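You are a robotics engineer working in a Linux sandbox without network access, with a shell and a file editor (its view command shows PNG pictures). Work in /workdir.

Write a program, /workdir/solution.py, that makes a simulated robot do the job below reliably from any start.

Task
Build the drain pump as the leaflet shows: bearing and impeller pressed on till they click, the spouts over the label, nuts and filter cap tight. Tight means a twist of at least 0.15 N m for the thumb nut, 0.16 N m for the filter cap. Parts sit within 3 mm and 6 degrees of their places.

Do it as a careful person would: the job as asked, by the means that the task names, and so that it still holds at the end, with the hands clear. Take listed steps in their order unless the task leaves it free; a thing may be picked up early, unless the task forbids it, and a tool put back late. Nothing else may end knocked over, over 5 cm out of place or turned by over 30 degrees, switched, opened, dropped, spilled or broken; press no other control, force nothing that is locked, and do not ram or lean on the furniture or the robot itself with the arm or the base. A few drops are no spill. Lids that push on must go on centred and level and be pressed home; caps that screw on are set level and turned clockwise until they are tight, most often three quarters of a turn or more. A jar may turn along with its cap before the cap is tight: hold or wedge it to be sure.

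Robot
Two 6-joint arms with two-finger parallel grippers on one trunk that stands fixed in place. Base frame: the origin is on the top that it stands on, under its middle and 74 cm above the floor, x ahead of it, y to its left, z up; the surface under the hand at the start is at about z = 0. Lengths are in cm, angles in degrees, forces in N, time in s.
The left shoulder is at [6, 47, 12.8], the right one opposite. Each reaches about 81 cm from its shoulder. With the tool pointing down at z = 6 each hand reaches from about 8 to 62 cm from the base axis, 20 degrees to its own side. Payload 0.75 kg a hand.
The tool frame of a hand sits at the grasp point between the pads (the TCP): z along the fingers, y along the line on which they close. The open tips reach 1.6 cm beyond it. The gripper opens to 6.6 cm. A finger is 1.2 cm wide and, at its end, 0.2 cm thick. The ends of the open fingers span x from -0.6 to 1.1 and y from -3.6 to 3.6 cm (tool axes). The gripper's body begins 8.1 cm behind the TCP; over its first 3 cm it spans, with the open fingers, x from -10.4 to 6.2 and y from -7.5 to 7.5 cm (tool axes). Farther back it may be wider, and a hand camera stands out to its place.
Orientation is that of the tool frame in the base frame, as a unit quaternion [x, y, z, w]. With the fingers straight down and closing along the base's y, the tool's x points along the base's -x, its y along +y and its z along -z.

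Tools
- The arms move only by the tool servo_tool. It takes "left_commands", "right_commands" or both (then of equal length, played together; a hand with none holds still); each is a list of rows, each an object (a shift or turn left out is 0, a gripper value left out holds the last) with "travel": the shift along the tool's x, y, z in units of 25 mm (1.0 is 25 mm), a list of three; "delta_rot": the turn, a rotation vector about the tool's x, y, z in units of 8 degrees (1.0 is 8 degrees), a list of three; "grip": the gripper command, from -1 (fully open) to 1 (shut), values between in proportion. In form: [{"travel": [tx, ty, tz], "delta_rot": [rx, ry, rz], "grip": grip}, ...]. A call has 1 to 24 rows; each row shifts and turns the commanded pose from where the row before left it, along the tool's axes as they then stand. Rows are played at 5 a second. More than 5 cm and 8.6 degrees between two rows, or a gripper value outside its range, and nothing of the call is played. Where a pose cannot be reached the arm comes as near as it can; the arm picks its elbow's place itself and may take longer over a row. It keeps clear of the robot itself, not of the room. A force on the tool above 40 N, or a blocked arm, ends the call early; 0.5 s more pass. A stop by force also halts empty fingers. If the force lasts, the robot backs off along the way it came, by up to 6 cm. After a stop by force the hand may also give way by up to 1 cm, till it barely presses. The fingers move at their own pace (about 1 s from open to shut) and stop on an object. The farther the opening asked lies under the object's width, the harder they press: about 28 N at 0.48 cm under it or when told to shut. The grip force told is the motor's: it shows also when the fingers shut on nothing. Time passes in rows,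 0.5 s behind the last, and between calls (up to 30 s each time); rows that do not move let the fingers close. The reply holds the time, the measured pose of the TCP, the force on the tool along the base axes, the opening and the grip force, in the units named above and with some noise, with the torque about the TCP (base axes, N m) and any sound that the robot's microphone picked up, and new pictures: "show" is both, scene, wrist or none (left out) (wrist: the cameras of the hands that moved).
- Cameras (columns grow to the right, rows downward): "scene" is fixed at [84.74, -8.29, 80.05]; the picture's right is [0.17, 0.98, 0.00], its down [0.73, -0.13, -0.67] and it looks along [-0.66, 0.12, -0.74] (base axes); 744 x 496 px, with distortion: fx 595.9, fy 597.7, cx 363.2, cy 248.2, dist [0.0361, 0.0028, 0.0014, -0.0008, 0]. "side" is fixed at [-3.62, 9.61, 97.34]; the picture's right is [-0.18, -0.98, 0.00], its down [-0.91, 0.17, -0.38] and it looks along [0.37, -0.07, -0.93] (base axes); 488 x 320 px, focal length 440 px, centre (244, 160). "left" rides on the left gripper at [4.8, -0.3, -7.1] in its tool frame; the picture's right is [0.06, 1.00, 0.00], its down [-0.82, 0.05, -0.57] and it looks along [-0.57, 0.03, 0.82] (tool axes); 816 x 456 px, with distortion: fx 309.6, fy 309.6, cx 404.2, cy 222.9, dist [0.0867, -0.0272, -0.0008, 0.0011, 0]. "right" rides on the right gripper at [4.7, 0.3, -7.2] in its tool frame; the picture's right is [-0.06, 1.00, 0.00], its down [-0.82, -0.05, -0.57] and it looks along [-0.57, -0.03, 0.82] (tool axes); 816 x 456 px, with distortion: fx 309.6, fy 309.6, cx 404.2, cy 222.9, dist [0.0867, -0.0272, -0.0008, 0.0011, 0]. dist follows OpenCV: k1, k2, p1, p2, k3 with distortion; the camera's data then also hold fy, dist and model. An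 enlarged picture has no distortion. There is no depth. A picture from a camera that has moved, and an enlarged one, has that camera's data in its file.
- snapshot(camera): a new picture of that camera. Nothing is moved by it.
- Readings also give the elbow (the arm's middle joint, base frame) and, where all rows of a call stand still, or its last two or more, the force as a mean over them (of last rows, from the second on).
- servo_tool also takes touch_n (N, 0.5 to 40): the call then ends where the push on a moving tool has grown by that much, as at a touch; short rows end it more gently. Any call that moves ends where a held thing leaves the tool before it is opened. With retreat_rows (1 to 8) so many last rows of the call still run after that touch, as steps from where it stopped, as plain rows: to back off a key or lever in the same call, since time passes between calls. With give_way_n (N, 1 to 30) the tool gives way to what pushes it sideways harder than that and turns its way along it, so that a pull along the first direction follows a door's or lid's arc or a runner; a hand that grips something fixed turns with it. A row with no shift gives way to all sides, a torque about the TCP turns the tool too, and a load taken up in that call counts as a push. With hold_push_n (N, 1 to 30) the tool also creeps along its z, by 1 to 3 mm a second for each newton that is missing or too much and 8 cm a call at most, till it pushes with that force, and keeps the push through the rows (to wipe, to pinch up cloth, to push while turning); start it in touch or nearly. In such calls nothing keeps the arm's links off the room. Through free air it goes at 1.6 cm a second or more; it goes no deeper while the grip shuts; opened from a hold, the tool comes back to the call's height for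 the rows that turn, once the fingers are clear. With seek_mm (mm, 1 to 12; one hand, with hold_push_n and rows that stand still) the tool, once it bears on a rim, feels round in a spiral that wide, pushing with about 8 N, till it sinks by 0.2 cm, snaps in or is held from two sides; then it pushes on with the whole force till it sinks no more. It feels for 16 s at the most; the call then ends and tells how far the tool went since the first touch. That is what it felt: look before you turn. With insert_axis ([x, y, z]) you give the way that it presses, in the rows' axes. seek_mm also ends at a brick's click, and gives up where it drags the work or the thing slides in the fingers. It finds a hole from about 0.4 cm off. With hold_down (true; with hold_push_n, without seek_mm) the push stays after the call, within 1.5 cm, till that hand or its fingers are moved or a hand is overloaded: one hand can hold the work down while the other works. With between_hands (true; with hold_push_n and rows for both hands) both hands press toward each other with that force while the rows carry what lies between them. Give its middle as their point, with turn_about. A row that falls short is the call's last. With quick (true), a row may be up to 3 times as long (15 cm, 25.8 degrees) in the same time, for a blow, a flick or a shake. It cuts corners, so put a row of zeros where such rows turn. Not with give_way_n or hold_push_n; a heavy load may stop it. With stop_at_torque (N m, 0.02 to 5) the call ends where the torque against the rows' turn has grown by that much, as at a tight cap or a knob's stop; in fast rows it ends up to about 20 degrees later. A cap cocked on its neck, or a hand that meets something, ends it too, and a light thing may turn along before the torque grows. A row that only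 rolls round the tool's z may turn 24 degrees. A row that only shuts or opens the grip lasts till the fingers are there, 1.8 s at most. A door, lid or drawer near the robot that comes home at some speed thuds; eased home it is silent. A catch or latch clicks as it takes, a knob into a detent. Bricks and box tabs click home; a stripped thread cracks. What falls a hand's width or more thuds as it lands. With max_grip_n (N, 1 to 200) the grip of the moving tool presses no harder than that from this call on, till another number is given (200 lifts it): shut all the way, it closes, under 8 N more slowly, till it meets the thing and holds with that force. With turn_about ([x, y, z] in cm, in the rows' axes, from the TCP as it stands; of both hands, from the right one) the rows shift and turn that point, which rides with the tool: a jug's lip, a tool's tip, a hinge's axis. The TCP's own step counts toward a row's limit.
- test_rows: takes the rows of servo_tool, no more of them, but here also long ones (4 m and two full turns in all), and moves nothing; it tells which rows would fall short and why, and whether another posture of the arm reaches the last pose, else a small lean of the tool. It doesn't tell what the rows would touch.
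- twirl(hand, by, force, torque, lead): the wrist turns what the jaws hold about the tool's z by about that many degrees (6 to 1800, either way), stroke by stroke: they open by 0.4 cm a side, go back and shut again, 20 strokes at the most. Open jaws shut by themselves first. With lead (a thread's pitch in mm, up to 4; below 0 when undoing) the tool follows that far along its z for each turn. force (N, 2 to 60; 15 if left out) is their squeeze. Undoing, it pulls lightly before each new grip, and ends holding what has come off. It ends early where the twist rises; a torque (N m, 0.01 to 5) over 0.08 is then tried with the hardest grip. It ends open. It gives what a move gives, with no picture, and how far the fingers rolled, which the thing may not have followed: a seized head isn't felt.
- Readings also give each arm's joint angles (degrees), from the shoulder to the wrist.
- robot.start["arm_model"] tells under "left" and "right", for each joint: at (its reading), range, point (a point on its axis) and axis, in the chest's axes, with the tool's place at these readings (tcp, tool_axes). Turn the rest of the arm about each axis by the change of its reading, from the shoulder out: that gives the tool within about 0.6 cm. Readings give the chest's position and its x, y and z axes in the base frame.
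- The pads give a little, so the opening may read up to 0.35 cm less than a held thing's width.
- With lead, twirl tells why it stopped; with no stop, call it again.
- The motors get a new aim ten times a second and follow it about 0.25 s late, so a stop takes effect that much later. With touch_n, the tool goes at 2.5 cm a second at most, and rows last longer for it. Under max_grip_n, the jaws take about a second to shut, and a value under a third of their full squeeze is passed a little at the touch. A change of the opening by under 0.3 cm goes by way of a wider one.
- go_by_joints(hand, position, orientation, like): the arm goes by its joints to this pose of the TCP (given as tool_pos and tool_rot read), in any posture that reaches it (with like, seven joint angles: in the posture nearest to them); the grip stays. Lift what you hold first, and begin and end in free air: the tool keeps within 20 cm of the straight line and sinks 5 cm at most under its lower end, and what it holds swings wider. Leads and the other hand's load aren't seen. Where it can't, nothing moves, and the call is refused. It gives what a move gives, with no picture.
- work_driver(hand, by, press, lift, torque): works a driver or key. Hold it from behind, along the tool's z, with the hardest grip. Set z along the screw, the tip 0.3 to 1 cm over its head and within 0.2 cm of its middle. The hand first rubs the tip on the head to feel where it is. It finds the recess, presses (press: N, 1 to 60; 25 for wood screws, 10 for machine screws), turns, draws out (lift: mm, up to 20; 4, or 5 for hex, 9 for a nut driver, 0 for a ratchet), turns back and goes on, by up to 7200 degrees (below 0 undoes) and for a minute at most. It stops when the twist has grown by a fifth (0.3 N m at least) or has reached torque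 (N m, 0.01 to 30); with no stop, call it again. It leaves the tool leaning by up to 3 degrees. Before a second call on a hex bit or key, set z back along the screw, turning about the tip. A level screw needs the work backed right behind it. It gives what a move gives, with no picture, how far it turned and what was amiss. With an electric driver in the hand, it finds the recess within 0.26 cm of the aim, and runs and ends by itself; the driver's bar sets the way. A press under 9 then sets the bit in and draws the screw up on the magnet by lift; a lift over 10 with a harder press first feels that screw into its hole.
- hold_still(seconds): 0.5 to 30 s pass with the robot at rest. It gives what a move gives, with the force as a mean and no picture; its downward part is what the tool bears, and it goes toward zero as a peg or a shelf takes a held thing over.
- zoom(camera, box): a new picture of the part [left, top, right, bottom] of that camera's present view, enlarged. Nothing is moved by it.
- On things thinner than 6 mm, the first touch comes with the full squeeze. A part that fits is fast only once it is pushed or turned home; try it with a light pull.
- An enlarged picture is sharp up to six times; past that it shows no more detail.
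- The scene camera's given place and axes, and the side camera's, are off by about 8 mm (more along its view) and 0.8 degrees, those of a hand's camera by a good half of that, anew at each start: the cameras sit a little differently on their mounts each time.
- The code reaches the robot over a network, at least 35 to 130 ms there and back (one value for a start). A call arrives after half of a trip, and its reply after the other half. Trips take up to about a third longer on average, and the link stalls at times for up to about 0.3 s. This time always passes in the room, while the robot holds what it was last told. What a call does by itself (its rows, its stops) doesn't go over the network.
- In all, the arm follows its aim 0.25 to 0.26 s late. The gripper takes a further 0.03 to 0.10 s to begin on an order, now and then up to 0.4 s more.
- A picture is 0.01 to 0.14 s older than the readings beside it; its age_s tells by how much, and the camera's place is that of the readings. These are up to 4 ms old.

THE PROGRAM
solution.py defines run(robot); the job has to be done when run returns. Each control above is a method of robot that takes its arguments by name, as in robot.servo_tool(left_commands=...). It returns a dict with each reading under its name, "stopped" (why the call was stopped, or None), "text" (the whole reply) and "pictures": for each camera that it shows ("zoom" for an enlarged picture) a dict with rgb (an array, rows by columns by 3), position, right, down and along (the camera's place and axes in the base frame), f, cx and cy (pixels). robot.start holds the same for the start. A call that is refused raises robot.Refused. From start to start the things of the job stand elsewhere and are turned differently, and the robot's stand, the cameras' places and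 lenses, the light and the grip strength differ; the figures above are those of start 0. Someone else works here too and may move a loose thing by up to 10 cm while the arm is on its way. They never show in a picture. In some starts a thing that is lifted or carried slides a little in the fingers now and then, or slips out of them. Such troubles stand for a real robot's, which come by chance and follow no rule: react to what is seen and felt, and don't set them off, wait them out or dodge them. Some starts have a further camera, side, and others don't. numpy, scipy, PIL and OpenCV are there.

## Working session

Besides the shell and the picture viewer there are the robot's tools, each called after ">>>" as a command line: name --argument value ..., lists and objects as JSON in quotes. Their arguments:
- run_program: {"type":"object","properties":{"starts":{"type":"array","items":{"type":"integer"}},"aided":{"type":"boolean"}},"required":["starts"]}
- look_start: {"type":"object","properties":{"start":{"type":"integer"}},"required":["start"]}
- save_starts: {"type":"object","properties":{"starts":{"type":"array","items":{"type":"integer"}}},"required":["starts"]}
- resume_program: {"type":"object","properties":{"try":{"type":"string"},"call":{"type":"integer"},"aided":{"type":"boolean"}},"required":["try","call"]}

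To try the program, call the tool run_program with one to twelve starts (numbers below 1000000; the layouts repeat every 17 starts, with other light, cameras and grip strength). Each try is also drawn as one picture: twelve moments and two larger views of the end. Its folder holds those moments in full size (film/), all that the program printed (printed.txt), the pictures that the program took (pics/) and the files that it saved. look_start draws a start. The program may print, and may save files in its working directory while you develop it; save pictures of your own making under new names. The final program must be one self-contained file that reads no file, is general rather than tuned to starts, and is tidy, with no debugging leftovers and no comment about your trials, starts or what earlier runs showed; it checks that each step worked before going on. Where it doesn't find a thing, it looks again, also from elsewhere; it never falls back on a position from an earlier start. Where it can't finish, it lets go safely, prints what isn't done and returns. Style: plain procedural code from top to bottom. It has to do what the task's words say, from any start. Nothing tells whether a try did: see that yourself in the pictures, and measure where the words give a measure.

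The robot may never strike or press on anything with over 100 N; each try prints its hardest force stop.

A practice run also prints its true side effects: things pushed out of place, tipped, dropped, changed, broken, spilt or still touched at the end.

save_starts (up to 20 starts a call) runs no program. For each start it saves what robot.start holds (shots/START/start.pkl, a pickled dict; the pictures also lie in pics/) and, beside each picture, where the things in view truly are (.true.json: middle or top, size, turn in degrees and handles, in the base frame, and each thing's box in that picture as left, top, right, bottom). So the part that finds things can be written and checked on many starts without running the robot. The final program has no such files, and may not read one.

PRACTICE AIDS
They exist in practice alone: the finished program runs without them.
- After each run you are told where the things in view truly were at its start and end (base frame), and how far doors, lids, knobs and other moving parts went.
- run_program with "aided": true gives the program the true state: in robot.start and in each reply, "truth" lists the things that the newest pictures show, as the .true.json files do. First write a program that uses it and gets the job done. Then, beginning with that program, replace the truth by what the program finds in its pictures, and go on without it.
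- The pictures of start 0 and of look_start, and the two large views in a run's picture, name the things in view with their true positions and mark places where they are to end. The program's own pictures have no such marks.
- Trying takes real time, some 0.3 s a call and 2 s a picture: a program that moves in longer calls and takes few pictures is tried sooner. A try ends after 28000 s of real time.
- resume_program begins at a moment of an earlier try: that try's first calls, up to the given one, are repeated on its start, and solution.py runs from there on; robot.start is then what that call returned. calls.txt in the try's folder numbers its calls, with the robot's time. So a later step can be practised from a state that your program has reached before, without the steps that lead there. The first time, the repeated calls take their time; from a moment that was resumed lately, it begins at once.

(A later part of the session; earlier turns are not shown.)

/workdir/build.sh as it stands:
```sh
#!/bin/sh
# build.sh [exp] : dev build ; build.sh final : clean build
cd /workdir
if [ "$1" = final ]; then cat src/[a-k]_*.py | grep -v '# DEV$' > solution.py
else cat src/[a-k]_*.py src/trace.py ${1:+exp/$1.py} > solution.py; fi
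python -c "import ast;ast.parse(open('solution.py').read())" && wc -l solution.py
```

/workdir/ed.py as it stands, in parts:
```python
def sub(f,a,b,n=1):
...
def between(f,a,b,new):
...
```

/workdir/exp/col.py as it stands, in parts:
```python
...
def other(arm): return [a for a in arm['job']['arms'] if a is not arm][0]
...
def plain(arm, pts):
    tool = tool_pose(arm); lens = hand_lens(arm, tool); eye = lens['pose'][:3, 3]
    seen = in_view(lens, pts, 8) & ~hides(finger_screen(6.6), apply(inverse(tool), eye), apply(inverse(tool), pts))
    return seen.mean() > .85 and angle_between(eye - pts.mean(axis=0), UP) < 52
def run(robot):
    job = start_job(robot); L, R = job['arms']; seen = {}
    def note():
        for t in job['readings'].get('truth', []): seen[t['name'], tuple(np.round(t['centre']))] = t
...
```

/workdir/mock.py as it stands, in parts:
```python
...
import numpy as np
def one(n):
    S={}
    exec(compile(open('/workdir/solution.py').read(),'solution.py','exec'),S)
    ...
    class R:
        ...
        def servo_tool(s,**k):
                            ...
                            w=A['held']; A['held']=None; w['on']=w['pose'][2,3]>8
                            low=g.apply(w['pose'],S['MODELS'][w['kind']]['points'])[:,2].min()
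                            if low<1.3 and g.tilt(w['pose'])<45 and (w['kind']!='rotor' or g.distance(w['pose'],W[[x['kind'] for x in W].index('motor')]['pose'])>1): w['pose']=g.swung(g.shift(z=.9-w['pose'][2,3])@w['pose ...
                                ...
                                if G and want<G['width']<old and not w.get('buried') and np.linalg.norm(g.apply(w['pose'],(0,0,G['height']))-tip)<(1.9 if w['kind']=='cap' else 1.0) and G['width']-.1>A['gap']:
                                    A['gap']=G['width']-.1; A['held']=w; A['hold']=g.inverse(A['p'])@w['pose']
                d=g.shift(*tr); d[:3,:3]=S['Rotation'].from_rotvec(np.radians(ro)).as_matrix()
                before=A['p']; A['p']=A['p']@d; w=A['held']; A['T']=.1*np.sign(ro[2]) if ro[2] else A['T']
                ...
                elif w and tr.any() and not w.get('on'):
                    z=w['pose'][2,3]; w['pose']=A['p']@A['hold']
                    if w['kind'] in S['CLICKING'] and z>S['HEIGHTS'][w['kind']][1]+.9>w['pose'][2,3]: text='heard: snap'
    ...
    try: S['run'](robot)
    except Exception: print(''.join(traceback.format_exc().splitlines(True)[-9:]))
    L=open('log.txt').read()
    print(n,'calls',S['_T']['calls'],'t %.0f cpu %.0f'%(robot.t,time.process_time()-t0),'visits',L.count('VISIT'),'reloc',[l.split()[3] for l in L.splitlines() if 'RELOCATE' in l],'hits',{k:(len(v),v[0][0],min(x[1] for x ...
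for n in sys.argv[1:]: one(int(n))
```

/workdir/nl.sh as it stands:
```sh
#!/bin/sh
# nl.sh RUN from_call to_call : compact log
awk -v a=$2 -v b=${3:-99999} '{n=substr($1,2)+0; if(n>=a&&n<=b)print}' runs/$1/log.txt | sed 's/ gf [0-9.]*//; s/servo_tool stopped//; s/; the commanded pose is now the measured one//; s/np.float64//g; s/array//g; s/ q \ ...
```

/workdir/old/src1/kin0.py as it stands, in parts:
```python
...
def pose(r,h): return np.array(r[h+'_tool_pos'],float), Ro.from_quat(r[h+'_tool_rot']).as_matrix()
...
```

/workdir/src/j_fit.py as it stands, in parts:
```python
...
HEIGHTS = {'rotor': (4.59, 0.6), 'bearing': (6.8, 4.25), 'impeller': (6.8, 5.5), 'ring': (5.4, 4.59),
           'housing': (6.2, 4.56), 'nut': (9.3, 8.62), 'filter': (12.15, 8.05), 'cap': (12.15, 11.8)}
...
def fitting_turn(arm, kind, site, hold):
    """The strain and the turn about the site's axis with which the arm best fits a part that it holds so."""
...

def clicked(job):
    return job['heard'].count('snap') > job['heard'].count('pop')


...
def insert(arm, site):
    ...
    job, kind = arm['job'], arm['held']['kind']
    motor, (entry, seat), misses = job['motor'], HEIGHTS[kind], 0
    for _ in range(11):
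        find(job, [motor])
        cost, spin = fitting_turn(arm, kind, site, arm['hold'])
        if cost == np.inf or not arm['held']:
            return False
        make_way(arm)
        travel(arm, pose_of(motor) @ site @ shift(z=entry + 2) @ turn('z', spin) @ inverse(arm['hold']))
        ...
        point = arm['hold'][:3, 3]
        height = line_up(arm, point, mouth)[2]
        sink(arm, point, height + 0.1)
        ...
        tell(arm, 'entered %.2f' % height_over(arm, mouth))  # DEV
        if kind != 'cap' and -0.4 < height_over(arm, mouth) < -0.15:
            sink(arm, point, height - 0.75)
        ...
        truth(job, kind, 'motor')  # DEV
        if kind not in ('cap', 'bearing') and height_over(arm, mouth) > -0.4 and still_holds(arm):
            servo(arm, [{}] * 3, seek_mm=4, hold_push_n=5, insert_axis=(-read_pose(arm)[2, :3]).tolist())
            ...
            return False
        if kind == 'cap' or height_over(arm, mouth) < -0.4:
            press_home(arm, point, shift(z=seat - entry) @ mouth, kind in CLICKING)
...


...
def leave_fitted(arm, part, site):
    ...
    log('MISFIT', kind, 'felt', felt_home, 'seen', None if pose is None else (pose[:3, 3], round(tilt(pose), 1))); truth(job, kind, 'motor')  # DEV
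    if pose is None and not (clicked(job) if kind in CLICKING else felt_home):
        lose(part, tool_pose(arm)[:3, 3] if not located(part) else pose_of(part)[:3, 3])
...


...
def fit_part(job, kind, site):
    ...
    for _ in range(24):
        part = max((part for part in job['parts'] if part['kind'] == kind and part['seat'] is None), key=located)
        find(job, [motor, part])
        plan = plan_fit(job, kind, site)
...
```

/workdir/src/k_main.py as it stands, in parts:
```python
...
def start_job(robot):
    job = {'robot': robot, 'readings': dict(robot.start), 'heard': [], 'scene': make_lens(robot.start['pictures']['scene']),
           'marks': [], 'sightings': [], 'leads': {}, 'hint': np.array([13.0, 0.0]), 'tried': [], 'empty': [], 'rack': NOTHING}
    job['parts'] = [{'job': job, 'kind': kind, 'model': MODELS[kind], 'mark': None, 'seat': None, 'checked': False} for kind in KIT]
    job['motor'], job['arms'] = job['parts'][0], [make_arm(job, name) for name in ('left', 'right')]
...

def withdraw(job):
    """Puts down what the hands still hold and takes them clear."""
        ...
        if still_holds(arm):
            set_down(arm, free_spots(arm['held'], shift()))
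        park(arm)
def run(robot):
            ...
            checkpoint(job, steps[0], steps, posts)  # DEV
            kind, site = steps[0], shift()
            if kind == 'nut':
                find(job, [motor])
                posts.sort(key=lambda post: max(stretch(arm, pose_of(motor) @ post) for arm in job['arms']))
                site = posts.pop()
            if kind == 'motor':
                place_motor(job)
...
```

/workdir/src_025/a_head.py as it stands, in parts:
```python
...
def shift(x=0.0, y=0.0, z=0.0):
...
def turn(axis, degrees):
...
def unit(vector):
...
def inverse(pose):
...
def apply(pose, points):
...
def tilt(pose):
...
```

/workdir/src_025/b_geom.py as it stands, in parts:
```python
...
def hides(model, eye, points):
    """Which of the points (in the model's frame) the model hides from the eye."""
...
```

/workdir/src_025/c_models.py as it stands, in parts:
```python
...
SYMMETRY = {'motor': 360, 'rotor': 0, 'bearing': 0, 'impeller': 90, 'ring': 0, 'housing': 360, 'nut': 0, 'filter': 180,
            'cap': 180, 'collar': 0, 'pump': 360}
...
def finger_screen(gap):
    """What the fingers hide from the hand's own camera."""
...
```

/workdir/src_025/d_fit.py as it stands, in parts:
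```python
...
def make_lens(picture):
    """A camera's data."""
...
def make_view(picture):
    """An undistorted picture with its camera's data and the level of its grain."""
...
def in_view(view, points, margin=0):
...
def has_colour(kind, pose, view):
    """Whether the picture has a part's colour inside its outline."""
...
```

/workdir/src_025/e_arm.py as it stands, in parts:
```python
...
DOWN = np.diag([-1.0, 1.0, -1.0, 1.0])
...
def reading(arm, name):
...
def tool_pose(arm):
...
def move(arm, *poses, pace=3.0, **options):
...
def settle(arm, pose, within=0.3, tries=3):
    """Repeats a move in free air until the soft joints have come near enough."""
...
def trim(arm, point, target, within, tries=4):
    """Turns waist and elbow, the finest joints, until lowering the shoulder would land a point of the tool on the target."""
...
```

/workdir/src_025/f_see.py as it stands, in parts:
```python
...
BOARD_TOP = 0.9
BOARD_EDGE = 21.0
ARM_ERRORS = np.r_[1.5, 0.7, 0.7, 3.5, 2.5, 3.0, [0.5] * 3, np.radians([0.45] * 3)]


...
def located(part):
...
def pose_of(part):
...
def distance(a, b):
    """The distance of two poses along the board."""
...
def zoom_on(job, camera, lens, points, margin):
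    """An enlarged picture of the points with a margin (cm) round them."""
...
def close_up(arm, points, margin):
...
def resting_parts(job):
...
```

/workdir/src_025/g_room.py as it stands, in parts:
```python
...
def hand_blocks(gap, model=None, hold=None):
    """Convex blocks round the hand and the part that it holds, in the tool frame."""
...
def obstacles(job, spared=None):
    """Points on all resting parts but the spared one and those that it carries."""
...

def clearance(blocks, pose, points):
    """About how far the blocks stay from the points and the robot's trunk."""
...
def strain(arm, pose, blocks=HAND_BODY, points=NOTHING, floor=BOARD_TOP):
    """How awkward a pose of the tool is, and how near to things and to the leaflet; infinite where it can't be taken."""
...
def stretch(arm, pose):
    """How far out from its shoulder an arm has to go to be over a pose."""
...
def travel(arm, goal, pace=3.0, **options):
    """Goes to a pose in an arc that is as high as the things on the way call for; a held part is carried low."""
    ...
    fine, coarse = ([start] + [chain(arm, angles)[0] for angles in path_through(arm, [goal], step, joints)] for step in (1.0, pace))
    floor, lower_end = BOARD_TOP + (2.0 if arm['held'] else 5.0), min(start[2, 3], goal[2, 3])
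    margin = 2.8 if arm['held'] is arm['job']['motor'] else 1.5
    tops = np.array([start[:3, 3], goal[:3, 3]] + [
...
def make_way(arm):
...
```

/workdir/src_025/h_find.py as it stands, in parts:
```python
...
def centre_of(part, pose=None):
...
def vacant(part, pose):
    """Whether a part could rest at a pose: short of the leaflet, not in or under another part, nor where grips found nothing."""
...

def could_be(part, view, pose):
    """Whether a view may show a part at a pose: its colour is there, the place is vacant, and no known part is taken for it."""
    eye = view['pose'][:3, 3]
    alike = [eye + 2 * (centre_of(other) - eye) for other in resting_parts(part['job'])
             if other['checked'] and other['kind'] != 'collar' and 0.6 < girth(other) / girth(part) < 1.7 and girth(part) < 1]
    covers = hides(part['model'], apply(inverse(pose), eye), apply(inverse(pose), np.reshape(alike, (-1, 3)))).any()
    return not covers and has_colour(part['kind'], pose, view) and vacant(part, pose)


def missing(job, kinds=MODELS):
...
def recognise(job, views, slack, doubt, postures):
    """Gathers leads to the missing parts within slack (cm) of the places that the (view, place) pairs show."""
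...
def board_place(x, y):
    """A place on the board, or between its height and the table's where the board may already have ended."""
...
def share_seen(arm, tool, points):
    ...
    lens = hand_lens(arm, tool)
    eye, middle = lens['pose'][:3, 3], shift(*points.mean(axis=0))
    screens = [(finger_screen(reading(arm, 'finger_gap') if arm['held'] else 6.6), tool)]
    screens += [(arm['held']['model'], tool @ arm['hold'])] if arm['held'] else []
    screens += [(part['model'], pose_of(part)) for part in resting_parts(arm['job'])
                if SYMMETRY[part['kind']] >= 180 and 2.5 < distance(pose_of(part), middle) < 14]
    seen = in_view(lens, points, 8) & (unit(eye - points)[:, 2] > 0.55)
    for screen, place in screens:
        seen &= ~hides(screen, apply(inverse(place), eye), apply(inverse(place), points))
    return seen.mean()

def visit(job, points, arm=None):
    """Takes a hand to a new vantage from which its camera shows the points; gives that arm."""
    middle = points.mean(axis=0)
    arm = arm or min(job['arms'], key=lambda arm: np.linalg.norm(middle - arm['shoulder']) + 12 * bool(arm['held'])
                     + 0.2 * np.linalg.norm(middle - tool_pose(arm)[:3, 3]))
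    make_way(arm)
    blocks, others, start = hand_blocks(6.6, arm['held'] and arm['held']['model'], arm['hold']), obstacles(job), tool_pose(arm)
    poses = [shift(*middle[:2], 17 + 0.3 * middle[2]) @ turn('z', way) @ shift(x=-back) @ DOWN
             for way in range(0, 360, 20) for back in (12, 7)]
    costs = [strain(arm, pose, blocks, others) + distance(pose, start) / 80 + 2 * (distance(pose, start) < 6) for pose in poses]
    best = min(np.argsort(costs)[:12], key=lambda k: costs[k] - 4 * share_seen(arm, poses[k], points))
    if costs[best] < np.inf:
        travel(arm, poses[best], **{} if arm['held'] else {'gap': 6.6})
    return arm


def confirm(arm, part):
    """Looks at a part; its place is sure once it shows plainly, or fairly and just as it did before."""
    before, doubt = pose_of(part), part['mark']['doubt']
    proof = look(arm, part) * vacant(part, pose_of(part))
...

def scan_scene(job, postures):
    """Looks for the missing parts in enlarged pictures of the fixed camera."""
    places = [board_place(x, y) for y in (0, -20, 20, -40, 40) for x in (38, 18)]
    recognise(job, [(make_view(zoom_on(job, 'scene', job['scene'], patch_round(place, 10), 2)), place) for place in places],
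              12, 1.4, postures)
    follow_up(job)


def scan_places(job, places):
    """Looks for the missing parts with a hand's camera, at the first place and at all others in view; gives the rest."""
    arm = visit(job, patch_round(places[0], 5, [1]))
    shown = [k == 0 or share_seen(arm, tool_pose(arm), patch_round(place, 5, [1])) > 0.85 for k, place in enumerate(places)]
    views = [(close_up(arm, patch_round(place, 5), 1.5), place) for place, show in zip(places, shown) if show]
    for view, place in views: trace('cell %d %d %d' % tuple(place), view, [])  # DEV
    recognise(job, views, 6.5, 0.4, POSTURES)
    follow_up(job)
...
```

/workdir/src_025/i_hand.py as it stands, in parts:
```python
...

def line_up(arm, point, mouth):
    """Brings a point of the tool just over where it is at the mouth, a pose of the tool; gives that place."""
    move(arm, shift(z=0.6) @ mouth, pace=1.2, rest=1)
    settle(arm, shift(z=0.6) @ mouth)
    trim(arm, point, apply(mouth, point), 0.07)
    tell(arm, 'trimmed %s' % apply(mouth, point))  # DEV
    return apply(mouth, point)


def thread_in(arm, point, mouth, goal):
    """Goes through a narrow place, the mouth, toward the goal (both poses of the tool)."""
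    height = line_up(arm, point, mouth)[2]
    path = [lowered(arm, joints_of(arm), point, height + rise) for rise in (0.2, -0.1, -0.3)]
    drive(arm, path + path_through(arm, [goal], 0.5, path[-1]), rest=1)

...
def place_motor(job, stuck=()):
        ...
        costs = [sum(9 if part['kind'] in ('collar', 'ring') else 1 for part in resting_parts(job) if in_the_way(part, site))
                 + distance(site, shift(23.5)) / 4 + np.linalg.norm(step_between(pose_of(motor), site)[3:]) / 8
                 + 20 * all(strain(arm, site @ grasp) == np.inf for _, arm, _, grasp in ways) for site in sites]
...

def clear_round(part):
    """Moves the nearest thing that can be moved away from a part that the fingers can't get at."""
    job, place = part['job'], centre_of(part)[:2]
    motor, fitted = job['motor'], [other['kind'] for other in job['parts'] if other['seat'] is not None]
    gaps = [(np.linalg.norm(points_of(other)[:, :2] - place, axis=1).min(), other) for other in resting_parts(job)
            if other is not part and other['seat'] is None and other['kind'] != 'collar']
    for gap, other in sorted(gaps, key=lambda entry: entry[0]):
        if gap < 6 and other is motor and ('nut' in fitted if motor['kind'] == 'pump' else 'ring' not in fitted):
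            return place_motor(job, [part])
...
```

```bash
cd /workdir && W=150 ./nl.sh 025_start55 333 338;  W=150 ./nl.sh 025_start55 420 453 | grep -v "cell\|rough";  W=150 ./nl.sh 025_start55 488 494
```

```text
[333 583s] #158 lead motor s=0.43 p=0.41 n=1021 [ 29.9 -23.68 1.32] tilt 3.9
[335 627s] VISIT right [ 29.64 -23.63 4.55] [ 23.37 -34.21 18.3 ]
[336 627s] LOSE motor [ 29.9 -23.68 1.32]
[338 636s] VISIT left [43. 15. 1.9] [33.76 22.94 17.32]
[421 878s] #206 lead motor s=0.67 p=0.65 n=993 [ 28.63 -22.58 1.17] tilt 0.4
[421 878s] #207 lead filter s=0.48 p=0.43 n=586 [20.11 43.77 0.6 ] tilt 1.9
[421 878s] #208 lead cap s=0.52 p=0.53 n=324 [ 30.93 -21.11 3.35] tilt 97.5
[421 878s] #209 lead nut s=0.80 p=0.79 n=296 [20.27 11.94 0.57] tilt 2.8
[421 878s] #210 lead nut s=0.77 p=0.76 n=296 [27.7 16.03 0.84] tilt 1.7
[421 878s] #211 lead nut s=0.55 p=0.47 n=297 [21.79 21.31 0.75] tilt 5.4
[423 923s] VISIT right [ 28.61 -22.47 4.41] [ 22.52 -32.99 18.35]
[424 923s] LOSE motor [ 28.63 -22.58 1.17]
[426 932s] VISIT left [20.09 43.85 2.82] [18.83 50.62 17.94]
[428 932s] rivals 0.74 0.54
[428 932s] #213 filter s=0.70 p=0.74 n=523 [22.22 45.31 1.04] tilt 0.3 d [ 2.11 1.54 0.43 0.4 2.43 150.46]
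[429 936s] VISIT right [ 32.64 -20.31 3.1 ] [ 26.65 -31.01 17.6 ]
[430 936s] LOSE cap [ 30.93 -21.11 3.35]
[432 948s] VISIT left [20.29 11.98 1.44] [18.43 24.13 17.02]
[433 948s] #214 nut s=0.80 p=0.83 n=300 [22.53 12.98 0.94] tilt 0.7 d [-0.01 0.02 0.03 0.63 -0.27 -0.44]
[435 948s] rivals 0.84 0.50
[435 948s] #216 nut s=0.82 p=0.84 n=282 [22.51 13. 0.95] tilt 0.6 d [ 2.24 1.06 0.37 3.13 -1.25 0.02]
[437 948s] rivals 0.18 0.18
[437 948s] #218 nut s=0.18 p=0.18 n=300 [23.71 16.15 0.75] tilt 2.1 d [-3.99 0.12 -0.09 -0.51 0.02 0.62]
[438 948s] LOSE nut [22.52 12.97 0.9 ]
[439 957s] VISIT left [21.84 21.24 1.61] [15.81 31.53 17.95]
[440 957s] #219 nut s=0.82 p=0.81 n=288 [22.5 13.11 1.02] tilt 0.3 d [-0.04 0.15 0.11 0.24 0.03 0.12]
[442 957s] rivals 0.79 0.54
[442 957s] #221 nut s=0.80 p=0.79 n=281 [22.47 13.18 1.07] tilt 1.1 d [ 0.69 -8.13 0.32 -3.29 -2.88 -1.09]
[444 957s] rivals 0.87 0.58
[444 957s] #223 nut s=0.86 p=0.87 n=291 [30. 17.54 1.08] tilt 0.4 d [ 2.3 1.51 0.24 1.65 -0.87 -0.51]
[445 957s] LOSE nut [22.54 13.02 0.9 ]
[446 965s] VISIT left [23. -5. 1.9] [21.03 6.82 16.82]
[449 965s] #227 lead motor s=0.69 p=0.71 n=824 [ 31.35 -21.32 0.94] tilt 0.2
[451 1003s] VISIT right [ 31.32 -21.24 4.18] [ 25.2 -31.69 18.18]
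[452 1003s] LOSE motor [ 31.35 -21.32 0.94]
[453 1008s] VISIT right [ 13. -15. 1.6] [ 10.91 -26.91 17.44]
[488 1238s] VISIT left [43. -5. 1.9] [37.13 5.34 17.42]
[490 1238s] #252 cell 43 -5 0
[490 1238s] #253 cell 43 -15 0
[490 1238s] #254 lead motor s=0.65 p=0.66 n=484 [ 36.55 -18.72 0.97] tilt 0.1
[492 1274s] VISIT right [ 36.55 -18.63 4.21] [ 27.03 -26.33 18.08]
[493 1274s] LOSE motor [ 36.55 -18.72 0.97]
[494 1282s] VISIT right [ 13. -35. 1.6] [ 19.53 -37.33 17.65]
```

```bash
cd /workdir && cat > /tmp/e2.py <<'EOF'
from ed import *
# keep above parts whose place is unknown
sub('g_room', '''def clearance(blocks, pose, points):''', '''def unknown_height(job):
    """How high the parts whose places aren't known may stand."""
    return BOARD_TOP + max([part['model']['points'][:, 2].max() + (0 if part['seat'] is None else part['seat'][2, 3])
                            for part in job['parts'] if not located(part)], default=0)


def clearance(blocks, pose, points):''')
sub('g_room', '''    floor, lower_end = BOARD_TOP + (2.0 if arm['held'] else 5.0), min(start[2, 3], goal[2, 3])
''', '''    floor, lower_end = max(unknown_height(arm['job']) + 2, 0 if arm['held'] else BOARD_TOP + 5), min(start[2, 3], goal[2, 3])
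''')
# only an empty hand looks about
sub('h_find', '''    screens = [(finger_screen(reading(arm, 'finger_gap') if arm['held'] else 6.6), tool)]
    screens += [(arm['held']['model'], tool @ arm['hold'])] if arm['held'] else []
    screens += [(part['model'], pose_of(part)) for part in resting_parts(arm['job'])
                if SYMMETRY[part['kind']] >= 180 and 2.5 < distance(pose_of(part), middle) < 14]
    seen = in_view(lens, points, 8) & (unit(eye - points)[:, 2] > 0.55)
    for screen, place in screens:
''', '''    screens = [(part['model'], pose_of(part)) for part in resting_parts(arm['job'])
               if SYMMETRY[part['kind']] >= 180 and 2.5 < distance(pose_of(part), middle) < 14]
    seen = in_view(lens, points, 8) & (unit(eye - points)[:, 2] > 0.55)
    for screen, place in screens + [(finger_screen(6.6), tool)]:
''')
between('h_find', 'def visit(job, points, arm=None):', 'def confirm(arm, part):', '''def visit(job, points, arm=None):
    """Takes an empty hand to a new vantage from which its camera shows the points; gives that arm."""
    middle = points.mean(axis=0)
    arm = arm or min([arm for arm in job['arms'] if not arm['held'] and stretch(arm, shift(*middle)) < 65] or job['arms'],
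                     key=lambda arm: stretch(arm, shift(*middle)) + 0.2 * distance(tool_pose(arm), shift(*middle)))
    make_way(arm)
    if arm['held']:
        set_down(arm, free_spots(arm['held'], WORKPLACE))
    blocks, others, start = hand_blocks(6.6), obstacles(job), tool_pose(arm)
    poses = [shift(*middle[:2], max(17 + 0.3 * middle[2], unknown_height(job) + 3)) @ turn('z', way) @ shift(x=-back) @ DOWN
             for way in range(0, 360, 20) for back in (12, 7)]
    costs = [strain(arm, pose, blocks, others) + distance(pose, start) / 80 + 2 * (distance(pose, start) < 6) for pose in poses]
    best = min(np.argsort(costs)[:12], key=lambda k: costs[k] - 4 * share_seen(arm, poses[k], points))
    if costs[best] < np.inf:
        travel(arm, poses[best], gap=6.6)
    return arm


''')
sub('h_find', '''    covers = hides(part['model'], apply(inverse(pose), eye), apply(inverse(pose), np.reshape(alike, (-1, 3)))).any()
    return not covers and has_colour(part['kind'], pose, view) and vacant(part, pose)
''', '''    covers = hides(part['model'], apply(inverse(pose), eye), apply(inverse(pose), np.reshape(alike, (-1, 3)))).any()
    return (not covers and has_colour(part['kind'], pose, view) and vacant(part, pose)
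            and unscreened(part['job'], eye, apply(pose, part['model']['points'][::12])).mean() > 0.3)
''')
sub('h_find', '''def could_be(part, view, pose):
    """Whether a view may show a part at a pose: its colour is there, the place is vacant, and no known part is taken for it."""
''', '''def unscreened(job, eye, points, screens=()):
    """Which of the points neither the large parts nearby nor the given (model, pose) pairs hide from an eye."""
    nearby = [(part['model'], pose_of(part)) for part in resting_parts(job)
              if SYMMETRY[part['kind']] >= 180 and 2.5 < distance(pose_of(part), shift(*points.mean(axis=0))) < 14]
    seen = np.ones(len(points), bool)
    for model, place in [*nearby, *screens]:
        seen &= ~hides(model, apply(inverse(place), eye), apply(inverse(place), points))
    return seen


def could_be(part, view, pose):
    """Whether a view may show a part at a pose: its colour is there, the place is open, and no known part is taken for it."""
''')
between('h_find', '''    eye, middle = lens['pose'][:3, 3], shift(*points.mean(axis=0))''', 'def visit(', '''    eye = lens['pose'][:3, 3]
    steep = unit(eye - points)[:, 2] > 0.55
    return (steep & in_view(lens, points, 8) & unscreened(arm['job'], eye, points, [(finger_screen(6.6), tool)])).mean()


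''')
between('h_find', 'def scan_scene(job, postures):', 'def scan_places(', '''def scan_scene(job, postures):
    """Looks for the missing parts in enlarged pictures of the fixed camera, and learns from them how far that is off."""
    places = [board_place(x, y) for y in (0, -20, 20, -40, 40) for x in (38, 18)]
    views = [make_view(zoom_on(job, 'scene', job['scene'], patch_round(place, 10), 2)) for place in places]
    for view in views:
        view['pose'][:2, 3] += job['scene error']
    recognise(job, list(zip(views, places)), 12, 1.4, postures)
    leads = [(part, centre_of(part)) for part in resting_parts(job) if not part['checked']]
    follow_up(job)
    errors = [centre_of(part) - place for part, place in leads if part['checked']]
    if len(errors) > 4:
        job['scene error'] += np.median(errors, axis=0)[:2]


''')
sub('h_find', '''    views = [(close_up(arm, patch_round(place, 5), 1.5), place) for place, show in zip(places, shown) if show]
''', '''    margin = 0.6 + min(map(girth, missing(job, GRIPS)))
    views = [(close_up(arm, patch_round(place, 5), margin), place) for place, show in zip(places, shown) if show]
''')
sub('k_main', """'scene': make_lens(robot.start['pictures']['scene']),
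           'marks': []""", """'scene': make_lens(robot.start['pictures']['scene']),
           'scene error': np.zeros(2), 'marks': []""")
sub('k_main', """'hint': np.array([13.0, 0.0]), 'tried'""", """'hint': np.array([13.0, 0.0]),
           'tried'""")
sub('f_see', 'BOARD_EDGE = 21.0\n', 'BOARD_EDGE = 21.0\nWORKPLACE = shift(23.5, 0, BOARD_TOP)\n')
sub('i_hand', 'distance(site, shift(23.5))', 'distance(site, WORKPLACE)')
# aim a little inward
between('i_hand', 'def line_up(arm, point, mouth):', 'def thread_in(', '''def line_up(arm, point, mouth):
    """Brings a point of the tool just over where it is at the mouth, a pose of the tool; gives the height of that place.

    The aim lies a little toward the shoulder, since the elbow gives outward when the hand sinks.
    """
    target = apply(mouth, point)
    move(arm, shift(z=0.6) @ mouth, pace=1.2, rest=1)
    settle(arm, shift(z=0.6) @ mouth)
    trim(arm, point, target + 0.07 * unit((arm['shoulder'] - target) * (1, 1, 0)), 0.07)
    tell(arm, 'trimmed %s' % apply(mouth, point))  # DEV
    return target[2]


''')
sub('i_hand', 'line_up(arm, point, mouth)[2]', 'line_up(arm, point, mouth)')
sub('j_fit', 'line_up(arm, point, mouth)[2]', 'line_up(arm, point, mouth)')
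# the ring wedges if it is pressed while it is half on
sub('j_fit', '''    motor, (entry, seat), misses = job['motor'], HEIGHTS[kind], 0
''', '''    motor, (entry, seat), misses = job['motor'], HEIGHTS[kind], 0
    inside = -0.55 if kind == 'ring' else -0.4
''')
sub('j_fit', "if kind != 'cap' and -0.4 < height_over(arm, mouth) < -0.15:", "if kind not in ('cap', 'ring') and inside < height_over(arm, mouth) < -0.15:")
sub('j_fit', "height_over(arm, mouth) > -0.4 and", "height_over(arm, mouth) > inside and")
sub('j_fit', "kind == 'cap' or height_over(arm, mouth) < -0.4:", "kind == 'cap' or height_over(arm, mouth) < inside:")
# the filter's depth goes by feel
sub('j_fit', '''    if pose is None and not (clicked(job)''', '''    # From above, the rim of the neck is easily taken for that of the filter, so the filter's depth goes by feel.
    if kind == 'filter' and felt_home and pose is not None and np.linalg.norm(pose[:3, 3]) < 1:
        return True
    if pose is None and not (clicked(job)''')
# the pump is put back when it has been moved out of reach
sub('i_hand', '''def clear_round(part):''', '''def liftable(job):
    """Whether the pump can be lifted: by its spigot until the ring covers that, by its neck once a nut holds the housing."""
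    fitted = [part['kind'] for part in job['parts'] if part['seat'] is not None]
    return 'nut' in fitted if job['motor']['kind'] == 'pump' else 'ring' not in fitted


def clear_round(part):''')
sub('i_hand', '''    job, place = part['job'], centre_of(part)[:2]
    motor, fitted = job['motor'], [other['kind'] for other in job['parts'] if other['seat'] is not None]
''', '''    job, motor, place = part['job'], part['job']['motor'], centre_of(part)[:2]
''')
sub('i_hand', "other is motor and ('nut' in fitted if motor['kind'] == 'pump' else 'ring' not in fitted):", "other is motor and liftable(job):")
sub('j_fit', '''def clicked(job):''', '''def accessible(job, kind, site):
    """Whether the pump stands level and so that an arm can fit a part of this kind on the site."""
    holds = [inverse(grasp_pose(GRIPS[kind], spin, 0)) for spin in GRIPS[kind]['turns'][:10]]
    return tilt(pose_of(job['motor'])) < 2.5 and any(fitting_turn(arm, kind, site, hold)[0] < np.inf
                                                     for hold in holds for arm in job['arms'])


def clicked(job):''')
sub('j_fit', '''        part = max((part for part in job['parts'] if part['kind'] == kind and part['seat'] is None), key=located)
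''', '''        find(job, [motor])
        if liftable(job) and (motor['kind'] == 'motor' or not accessible(job, kind, site)):
            place_motor(job)
        part = max((part for part in job['parts'] if part['kind'] == kind and part['seat'] is None), key=located)
''')
sub('k_main', '''            kind, site = steps[0], shift()
            if kind == 'nut':
                find(job, [motor])
                posts.sort(key=lambda post: max(stretch(arm, pose_of(motor) @ post) for arm in job['arms']))
                site = posts.pop()
''', '''            kind = steps[0]
            site = next_post(job, posts) if kind == 'nut' else shift()
''')
sub('k_main', '''def withdraw(job):''', '''def next_post(job, posts):
    """Takes the farthest post that an arm gets at from the list; the pump may creep away while the nuts are turned."""
    find(job, [job['motor']])
    posts.sort(key=lambda post: (accessible(job, 'nut', post), max(stretch(arm, pose_of(job['motor']) @ post) for arm in job['arms'])))
    return posts.pop()


def withdraw(job):''')
sub('k_main', "free_spots(arm['held'], shift())", "free_spots(arm['held'], WORKPLACE)")
EOF
cat ed.py; PYTHONPATH=. python /tmp/e2.py && ./build.sh && (python mock.py 2 6 > /tmp/m1.txt 2>&1 & python mock.py 13 9; wait; cat /tmp/m1.txt)
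```

```text
def sub(f,a,b,n=1):
    f='/workdir/src/'+f+'.py'; s=open(f).read(); assert s.count(a)>=1,(f,a); assert n==0 or s.count(a)==1,('many',f,a); open(f,'w').write(s.replace(a,b))
def between(f,a,b,new):
    f='/workdir/src/'+f+'.py'; s=open(f).read(); i=s.index(a); j=s.index(b,i+1) if b else len(s); open(f,'w').write(s[:i]+new+s[j:])
2056 solution.py
Stopped because the rotor is nowhere to be seen. Not done: rotor, bearing, impeller, ring, housing, nut, nut, nut, filter, cap.
13 calls 444 t 452 cpu 30 visits 75 reloc ['nut', 'nut', 'motor'] hits {}
Stopped because the rotor is nowhere to be seen. Not done: rotor, bearing, impeller, ring, housing, nut, nut, nut, filter, cap.
9 calls 450 t 470 cpu 28 visits 79 reloc ['nut', 'motor'] hits {}
Stopped because the rotor is nowhere to be seen. Not done: rotor, bearing, impeller, ring, housing, nut, nut, nut, filter, cap.
2 calls 474 t 500 cpu 29 visits 74 reloc ['motor'] hits {('rotor', None): (2, 208, -0.1)}
Stopped because the rotor is nowhere to be seen. Not done: rotor, bearing, impeller, ring, housing, nut, nut, nut, filter, cap.
6 calls 484 t 493 cpu 31 visits 77 reloc ['housing', 'motor'] hits {('rotor', None): (2, 215, -0.1)}
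```

```bash
cd /workdir && grep -A22 "CHECKPOINT rotor" /tmp/mock/2/log.txt | cut -c1-150
```

```text
[75 60s] CHECKPOINT rotor
[75 60s] FIT rotor left lean 0.00
[77 62s]  look rotor 196
[79 65s]    down [40.4 17.   6.1] left [40.4 17.   6.1] axis [-0.  0.] gap 2.50 gf 0 F [0, 0, 0] T [0, 0, np.float64(-0.1)] q [41.1 24.1 85.5  0.  70.
[80 67s]    shut left [40.4 17.   6.1] axis [-0.  0.] gap 0.50 gf 0 F [0, 0, 0] T [0, 0, np.float64(-0.1)] q [41.1 24.1 85.5  0.  70.4 -3.9]
[83 71s]  look rotor 167
[84 72s]  look motor 614
[85 73s]    trimmed [23.   -0.    5.49] left [23.   -0.    6.09] axis [-0. -0.] gap 0.50 gf 0 F [0, 0, 0] T [0, 0, np.float64(-0.1)] q [70.1 30.6 64.6
[86 74s]    neared 0.10 left [22.98  0.07  5.59] axis [ 0.2  -0.54] gap 0.50 gf 0 F [0, 0, 0] T [0, 0, np.float64(0.1)] q [70.1 31.2 64.6  0.  84.8 10
[87 76s]    entered -0.76 left [22.93  0.19  4.74] axis [ 0.53 -1.46] gap 0.50 gf 0 F [0, 0, 0] T [0, 0, np.float64(0.1)] q [70.1 32.2 64.6  0.  84.8 
[89 79s]    pressed -0.45 left [22.9   0.29  1.06] axis [ 0.71 -1.94] gap 0.50 gf 0 F [0, 0, 0] T [0, 0, np.float64(-0.1)] q [70.1 33.9 68.8  0.  79.4
[92 82s]  look motor 544
[93 82s]  look rotor 106
[93 82s] MISFIT rotor felt True seen (array([-0.25, -0.17,  0.  ]), np.float64(2.1))
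[93 82s] FIT rotor left lean 0.00
[95 85s]  look rotor 107
[97 88s]    down [22.91  0.16  6.11] left [22.91  0.16  6.11] axis [ 0.01 -0.04] gap 2.50 gf 0 F [0, 0, 0] T [0, 0, np.float64(0.1)] q [ 70.3  32.2  7
[98 89s]    shut left [22.91  0.16  6.11] axis [ 0.01 -0.04] gap 0.50 gf 0 F [0, 0, 0] T [0, 0, np.float64(0.1)] q [ 70.3  32.2  72.    0.   75.9 -19.
[101 94s]  look rotor 163
[102 94s]  look motor 612
[103 95s]    trimmed [23.    0.    5.49] left [23.    0.    6.09] axis [ 0. -0.] gap 0.50 gf 0 F [0, 0, 0] T [0, 0, np.float64(0.1)] q [70.6 29.2 68. 
[104 96s]    neared 0.10 left [22.98  0.07  5.59] axis [ 0.19 -0.54] gap 0.50 gf 0 F [0, 0, 0] T [0, 0, np.float64(0.1)] q [70.6 29.8 68.  -1.  81.  1
[105 98s]    entered -0.76 left [22.93  0.19  4.74] axis [ 0.52 -1.46] gap 0.50 gf 0 F [0, 0, 0] T [0, 0, np.float64(0.1)] q [70.6 30.8 68.  -1.  81. 
```

```bash
cd /workdir && python - <<'EOF'
s=open('mock.py').read()
s=s.replace("""                            low=g.apply(""","""                            mo=W[[x['kind'] for x in W].index('motor')]
                            for st in [np.eye(4)]+S['POSTS']:
                                if w is not mo and g.distance(w['pose'],mo['pose']@st)<.6: w['pose'][:2,3]=(mo['pose']@st)[:2,3]
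                            low=g.apply(""")
open('mock.py','w').write(s)
EOF
(python mock.py 2 6 0 > /tmp/m1.txt 2>&1 & python mock.py 13 9 14; wait; cat /tmp/m1.txt)
```

```text
13 calls 522 t 720 cpu 24 visits 11 reloc ['nut', 'nut', 'motor', 'filter'] hits {('motor', None): (6, 161, -0.1), ('housing', 'nut'): (4, 244, -0.2)}
9 calls 477 t 678 cpu 23 visits 8 reloc ['nut', 'motor'] hits {('motor', None): (6, 129, -0.1), ('housing', 'nut'): (19, 358, -0.2)}
14 calls 527 t 725 cpu 28 visits 12 reloc ['cap', 'motor', 'housing', 'filter'] hits {('motor', None): (6, 148, -0.1), ('housing', 'nut'): (4, 392, -0.2)}
2 calls 456 t 643 cpu 15 visits 7 reloc ['motor'] hits {('motor', None): (6, 108, -0.1), ('housing', 'nut'): (51, 191, -0.3)}
6 calls 539 t 765 cpu 27 visits 12 reloc ['housing', 'motor', 'impeller', 'filter'] hits {('housing', 'nut'): (8, 401, -0.3)}
0 calls 476 t 678 cpu 22 visits 7 reloc ['cap', 'motor'] hits {('housing', 'nut'): (31, 211, -0.3)}
```

```bash
cd /workdir && python - <<'EOF'
s=open('mock.py').read()
s=s.replace("def one(n):\n","def one(n,*mv):\n    n=int(n); mv=list(mv); tag=' '.join(mv)\n")
s=s.replace("""                d=g.shift(*tr);""","""                if mv and A['held'] and A['held']['kind']==mv[0] and 'CHECKPOINT '+mv[0] in open('log.txt').read() and tr.any():
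                    mo=W[[x['kind'] for x in W].index('motor')]['pose'].copy()
                    T=g.shift(float(mv[1]),float(mv[2]))@mo@g.turn('z',float(mv[3]))@g.inverse(mo); mv.clear()
                    for o in W:
                        if o is not A['held'] and (g.distance(o['pose'],mo)<1 or g.distance(o['pose'],mo)<6.5 and o['pose'][2,3]>6): o['pose']=T@o['pose']
                d=g.shift(*tr);""")
s=s.replace("print(n,'calls'","print(n,tag,'calls'").replace("one(int(n))","one(*n.split(','))")
s=s.replace("""                    z=w['pose'][2,3]; w['pose']=A['p']@A['hold']""","""                    z=w['pose'][2,3]; old=w['pose']; w['pose']=A['p']@A['hold']
                    if w['kind']=='motor':
                        for o in w['load']: o['pose']=w['pose']@g.inverse(old)@o['pose']""")
s=s.replace("""A['held']=w; A['hold']=g.inverse(A['p'])@w['pose']""","""w=W[[x['kind'] for x in W].index('motor')] if w['kind']=='housing' and any(x['turned'] for x in W) else w; A['held']=w; A['hold']=g.inverse(A['p'])@w['pose']
                                    w['load']=[o for o in W if o is not w and (g.distance(o['pose'],w['pose'])<1 or g.distance(o['pose'],w['pose'])<6.5 and o['pose'][2,3]>6)]""")
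open('mock.py','w').write(s)
EOF
(python mock.py 2,housing,-6,2,20 7,rotor,10,0,0 3,cap,10,0,0 4,ring,9,0,30 > /tmp/m1.txt 2>&1 & python mock.py 11,nut,10,0,0 15,filter,2,-9,40 10,housing,9.5,0,0 1,impeller,0,10,0; wait; cat /tmp/m1.txt)
```

```text
  File "solution.py", line 539, in call
    reply = getattr(job['robot'], tool)(**arguments)
  File "/workdir/mock.py", line 70, in servo_tool
    A['gap']=G['width']-.1; w=W[[x['kind'] for x in W].index('motor')] if w['kind']=='housing' and any(x['turned'] for x in W) else w; A['held']=w; A['hold']=g.inverse(A['p'])@w['pose']
                                                                                                   ~~~^^^^^^^^^^^^^^^^^^^^^^^^
  File "/workdir/mock.py", line 70, in <genexpr>
    A['gap']=G['width']-.1; w=W[[x['kind'] for x in W].index('motor')] if w['kind']=='housing' and any(x['turned'] for x in W) else w; A['held']=w; A['hold']=g.inverse(A['p'])@w['pose']
                                                                                                       ~^^^^^^^^^^
KeyError: 'turned'

11 nut 10 0 0 calls 187 t 195 cpu 11 visits 10 reloc ['bearing', 'motor'] hits {('motor', None): (6, 141, -0.1)}
  File "solution.py", line 539, in call
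    reply = getattr(job['robot'], tool)(**arguments)
  File "/workdir/mock.py", line 70, in servo_tool
    A['gap']=G['width']-.1; w=W[[x['kind'] for x in W].index('motor')] if w['kind']=='housing' and any(x['turned'] for x in W) else w; A['held']=w; A['hold']=g.inverse(A['p'])@w['pose']
                                                                                                   ~~~^^^^^^^^^^^^^^^^^^^^^^^^
  File "/workdir/mock.py", line 70, in <genexpr>
    A['gap']=G['width']-.1; w=W[[x['kind'] for x in W].index('motor')] if w['kind']=='housing' and any(x['turned'] for x in W) else w; A['held']=w; A['hold']=g.inverse(A['p'])@w['pose']
                                                                                                       ~^^^^^^^^^^
KeyError: 'turned'

15 filter 2 -9 40 calls 172 t 185 cpu 10 visits 7 reloc ['impeller', 'motor'] hits {('motor', None): (6, 125, -0.1)}
  File "solution.py", line 539, in call
    reply = getattr(job['robot'], tool)(**arguments)
  File "/workdir/mock.py", line 70, in servo_tool
    A['gap']=G['width']-.1; w=W[[x['kind'] for x in W].index('motor')] if w['kind']=='housing' and any(x['turned'] for x in W) else w; A['held']=w; A['hold']=g.inverse(A['p'])@w['pose']
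                                                                                                   ~~~^^^^^^^^^^^^^^^^^^^^^^^^
  File "/workdir/mock.py", line 70, in <genexpr>
    A['gap']=G['width']-.1; w=W[[x['kind'] for x in W].index('motor')] if w['kind']=='housing' and any(x['turned'] for x in W) else w; A['held']=w; A['hold']=g.inverse(A['p'])@w['pose']
                                                                                                       ~^^^^^^^^^^
KeyError: 'turned'

10 housing 9.5 0 0 calls 173 t 174 cpu 10 visits 6 reloc ['nut', 'motor'] hits {}
  File "solution.py", line 539, in call
    reply = getattr(job['robot'], tool)(**arguments)
  File "/workdir/mock.py", line 70, in servo_tool
    A['gap']=G['width']-.1; w=W[[x['kind'] for x in W].index('motor')] if w['kind']=='housing' and any(x['turned'] for x in W) else w; A['held']=w; A['hold']=g.inverse(A['p'])@w['pose']
                                                                                                   ~~~^^^^^^^^^^^^^^^^^^^^^^^^
  File "/workdir/mock.py", line 70, in <genexpr>
    A['gap']=G['width']-.1; w=W[[x['kind'] for x in W].index('motor')] if w['kind']=='housing' and any(x['turned'] for x in W) else w; A['held']=w; A['hold']=g.inverse(A['p'])@w['pose']
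                                                                                                       ~^^^^^^^^^^
KeyError: 'turned'

1 impeller 0 10 0 calls 205 t 219 cpu 12 visits 11 reloc ['nut', 'motor', 'motor'] hits {('motor', None): (6, 125, -0.1)}
  File "solution.py", line 539, in call
    reply = getattr(job['robot'], tool)(**arguments)
  File "/workdir/mock.py", line 70, in servo_tool
    A['gap']=G['width']-.1; w=W[[x['kind'] for x in W].index('motor')] if w['kind']=='housing' and any(x['turned'] for x in W) else w; A['held']=w; A['hold']=g.inverse(A['p'])@w['pose']
                                                                                                   ~~~^^^^^^^^^^^^^^^^^^^^^^^^
  File "/workdir/mock.py", line 70, in <genexpr>
    A['gap']=G['width']-.1; w=W[[x['kind'] for x in W].index('motor')] if w['kind']=='housing' and any(x['turned'] for x in W) else w; A['held']=w; A['hold']=g.inverse(A['p'])@w['pose']
                                                                                                       ~^^^^^^^^^^
KeyError: 'turned'

2 housing -6 2 20 calls 153 t 158 cpu 8 visits 7 reloc ['motor'] hits {('motor', None): (6, 108, -0.1)}
  File "solution.py", line 539, in call
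    reply = getattr(job['robot'], tool)(**arguments)
  File "/workdir/mock.py", line 70, in servo_tool
    A['gap']=G['width']-.1; w=W[[x['kind'] for x in W].index('motor')] if w['kind']=='housing' and any(x['turned'] for x in W) else w; A['held']=w; A['hold']=g.inverse(A['p'])@w['pose']
                                                                                                   ~~~^^^^^^^^^^^^^^^^^^^^^^^^
  File "/workdir/mock.py", line 70, in <genexpr>
    A['gap']=G['width']-.1; w=W[[x['kind'] for x in W].index('motor')] if w['kind']=='housing' and any(x['turned'] for x in W) else w; A['held']=w; A['hold']=g.inverse(A['p'])@w['pose']
                                                                                                       ~^^^^^^^^^^
KeyError: 'turned'

7 rotor 10 0 0 calls 191 t 200 cpu 11 visits 10 reloc ['motor', 'motor'] hits {('motor', None): (6, 146, -0.1)}
  File "solution.py", line 539, in call
    reply = getattr(job['robot'], tool)(**arguments)
  File "/workdir/mock.py", line 70, in servo_tool
    A['gap']=G['width']-.1; w=W[[x['kind'] for x in W].index('motor')] if w['kind']=='housing' and any(x['turned'] for x in W) else w; A['held']=w; A['hold']=g.inverse(A['p'])@w['pose']
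                                                                                                   ~~~^^^^^^^^^^^^^^^^^^^^^^^^
  File "/workdir/mock.py", line 70, in <genexpr>
    A['gap']=G['width']-.1; w=W[[x['kind'] for x in W].index('motor')] if w['kind']=='housing' and any(x['turned'] for x in W) else w; A['held']=w; A['hold']=g.inverse(A['p'])@w['pose']
                                                                                                       ~^^^^^^^^^^
KeyError: 'turned'

3 cap 10 0 0 calls 174 t 181 cpu 9 visits 8 reloc ['filter', 'motor'] hits {('motor', None): (6, 129, -0.1)}
  File "solution.py", line 539, in call
    reply = getattr(job['robot'], tool)(**arguments)
  File "/workdir/mock.py", line 70, in servo_tool
    A['gap']=G['width']-.1; w=W[[x['kind'] for x in W].index('motor')] if w['kind']=='housing' and any(x['turned'] for x in W) else w; A['held']=w; A['hold']=g.inverse(A['p'])@w['pose']
                                                                                                   ~~~^^^^^^^^^^^^^^^^^^^^^^^^
  File "/workdir/mock.py", line 70, in <genexpr>
    A['gap']=G['width']-.1; w=W[[x['kind'] for x in W].index('motor')] if w['kind']=='housing' and any(x['turned'] for x in W) else w; A['held']=w; A['hold']=g.inverse(A['p'])@w['pose']
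                                                                                                       ~^^^^^^^^^^
KeyError: 'turned'

4 ring 9 0 30 calls 189 t 214 cpu 11 visits 11 reloc ['nut', 'motor'] hits {('motor', None): (6, 130, -0.1)}
```

```bash
cd /workdir && sed -i "s/any(x\['turned'\] for x in W)/any(x.get('turned') for x in W)/; s/splitlines(True)\[-9:\]/splitlines(True)[-4:]/" mock.py && (python mock.py 2,housing,-6,2,20 7,rotor,10,0,0 3,cap,10,0,0 4,ring,9,0,30 > /tmp/m1.txt 2>&1 & python mock.py 11,nut,10,0,0 15,filter,2,-9,40 10,housing,9.5,0,0 1,impeller,0,10,0; wait; cat /tmp/m1.txt) | cut -c1-300
```

```text
11 nut 10 0 0 calls 551 t 769 cpu 22 visits 15 reloc ['bearing', 'motor', 'nut', 'pump'] hits {('motor', None): (6, 141, -0.1), ('housing', 'nut'): (35, 255, -0.3), ('housing', 'motor'): (28, 470, -0.3)}
Stopped because the filter won't go on. Not done: filter, cap.
15 filter 2 -9 40 calls 800 t 1003 cpu 42 visits 32 reloc ['impeller', 'motor', 'filter', 'filter', 'filter', 'filter', 'filter', 'filter', 'filter', 'filter', 'filter', 'filter', 'filter', 'filter', 'filter', 'filter', 'filter', 'filter', 'filter', 'filter', 'filter', 'filter', 'filter', 'filter', 
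10 housing 9.5 0 0 calls 512 t 722 cpu 23 visits 9 reloc ['nut', 'motor', 'pump'] hits {('housing', 'nut'): (4, 376, -0.2), ('housing', 'motor'): (5, 433, -0.4)}
1 impeller 0 10 0 calls 508 t 706 cpu 22 visits 11 reloc ['nut', 'motor', 'motor'] hits {('motor', None): (6, 125, -0.1), ('housing', 'nut'): (22, 243, -0.2)}
2 housing -6 2 20 calls 481 t 672 cpu 20 visits 7 reloc ['motor'] hits {('motor', None): (6, 108, -0.1), ('housing', 'nut'): (28, 200, -0.3)}
7 rotor 10 0 0 calls 493 t 684 cpu 23 visits 10 reloc ['motor', 'motor'] hits {('motor', None): (6, 146, -0.1), ('housing', 'nut'): (4, 374, -0.2)}
Stopped because no hand can turn the cap. Not done: cap.
3 cap 10 0 0 calls 463 t 644 cpu 19 visits 10 reloc ['filter', 'motor'] hits {('motor', None): (6, 129, -0.1), ('housing', 'nut'): (4, 358, -0.2)}
4 ring 9 0 30 calls 510 t 730 cpu 24 visits 12 reloc ['nut', 'motor', 'pump'] hits {('motor', None): (6, 130, -0.1), ('housing', 'nut'): (4, 373, -0.2), ('housing', 'motor'): (5, 430, -0.3)}
```

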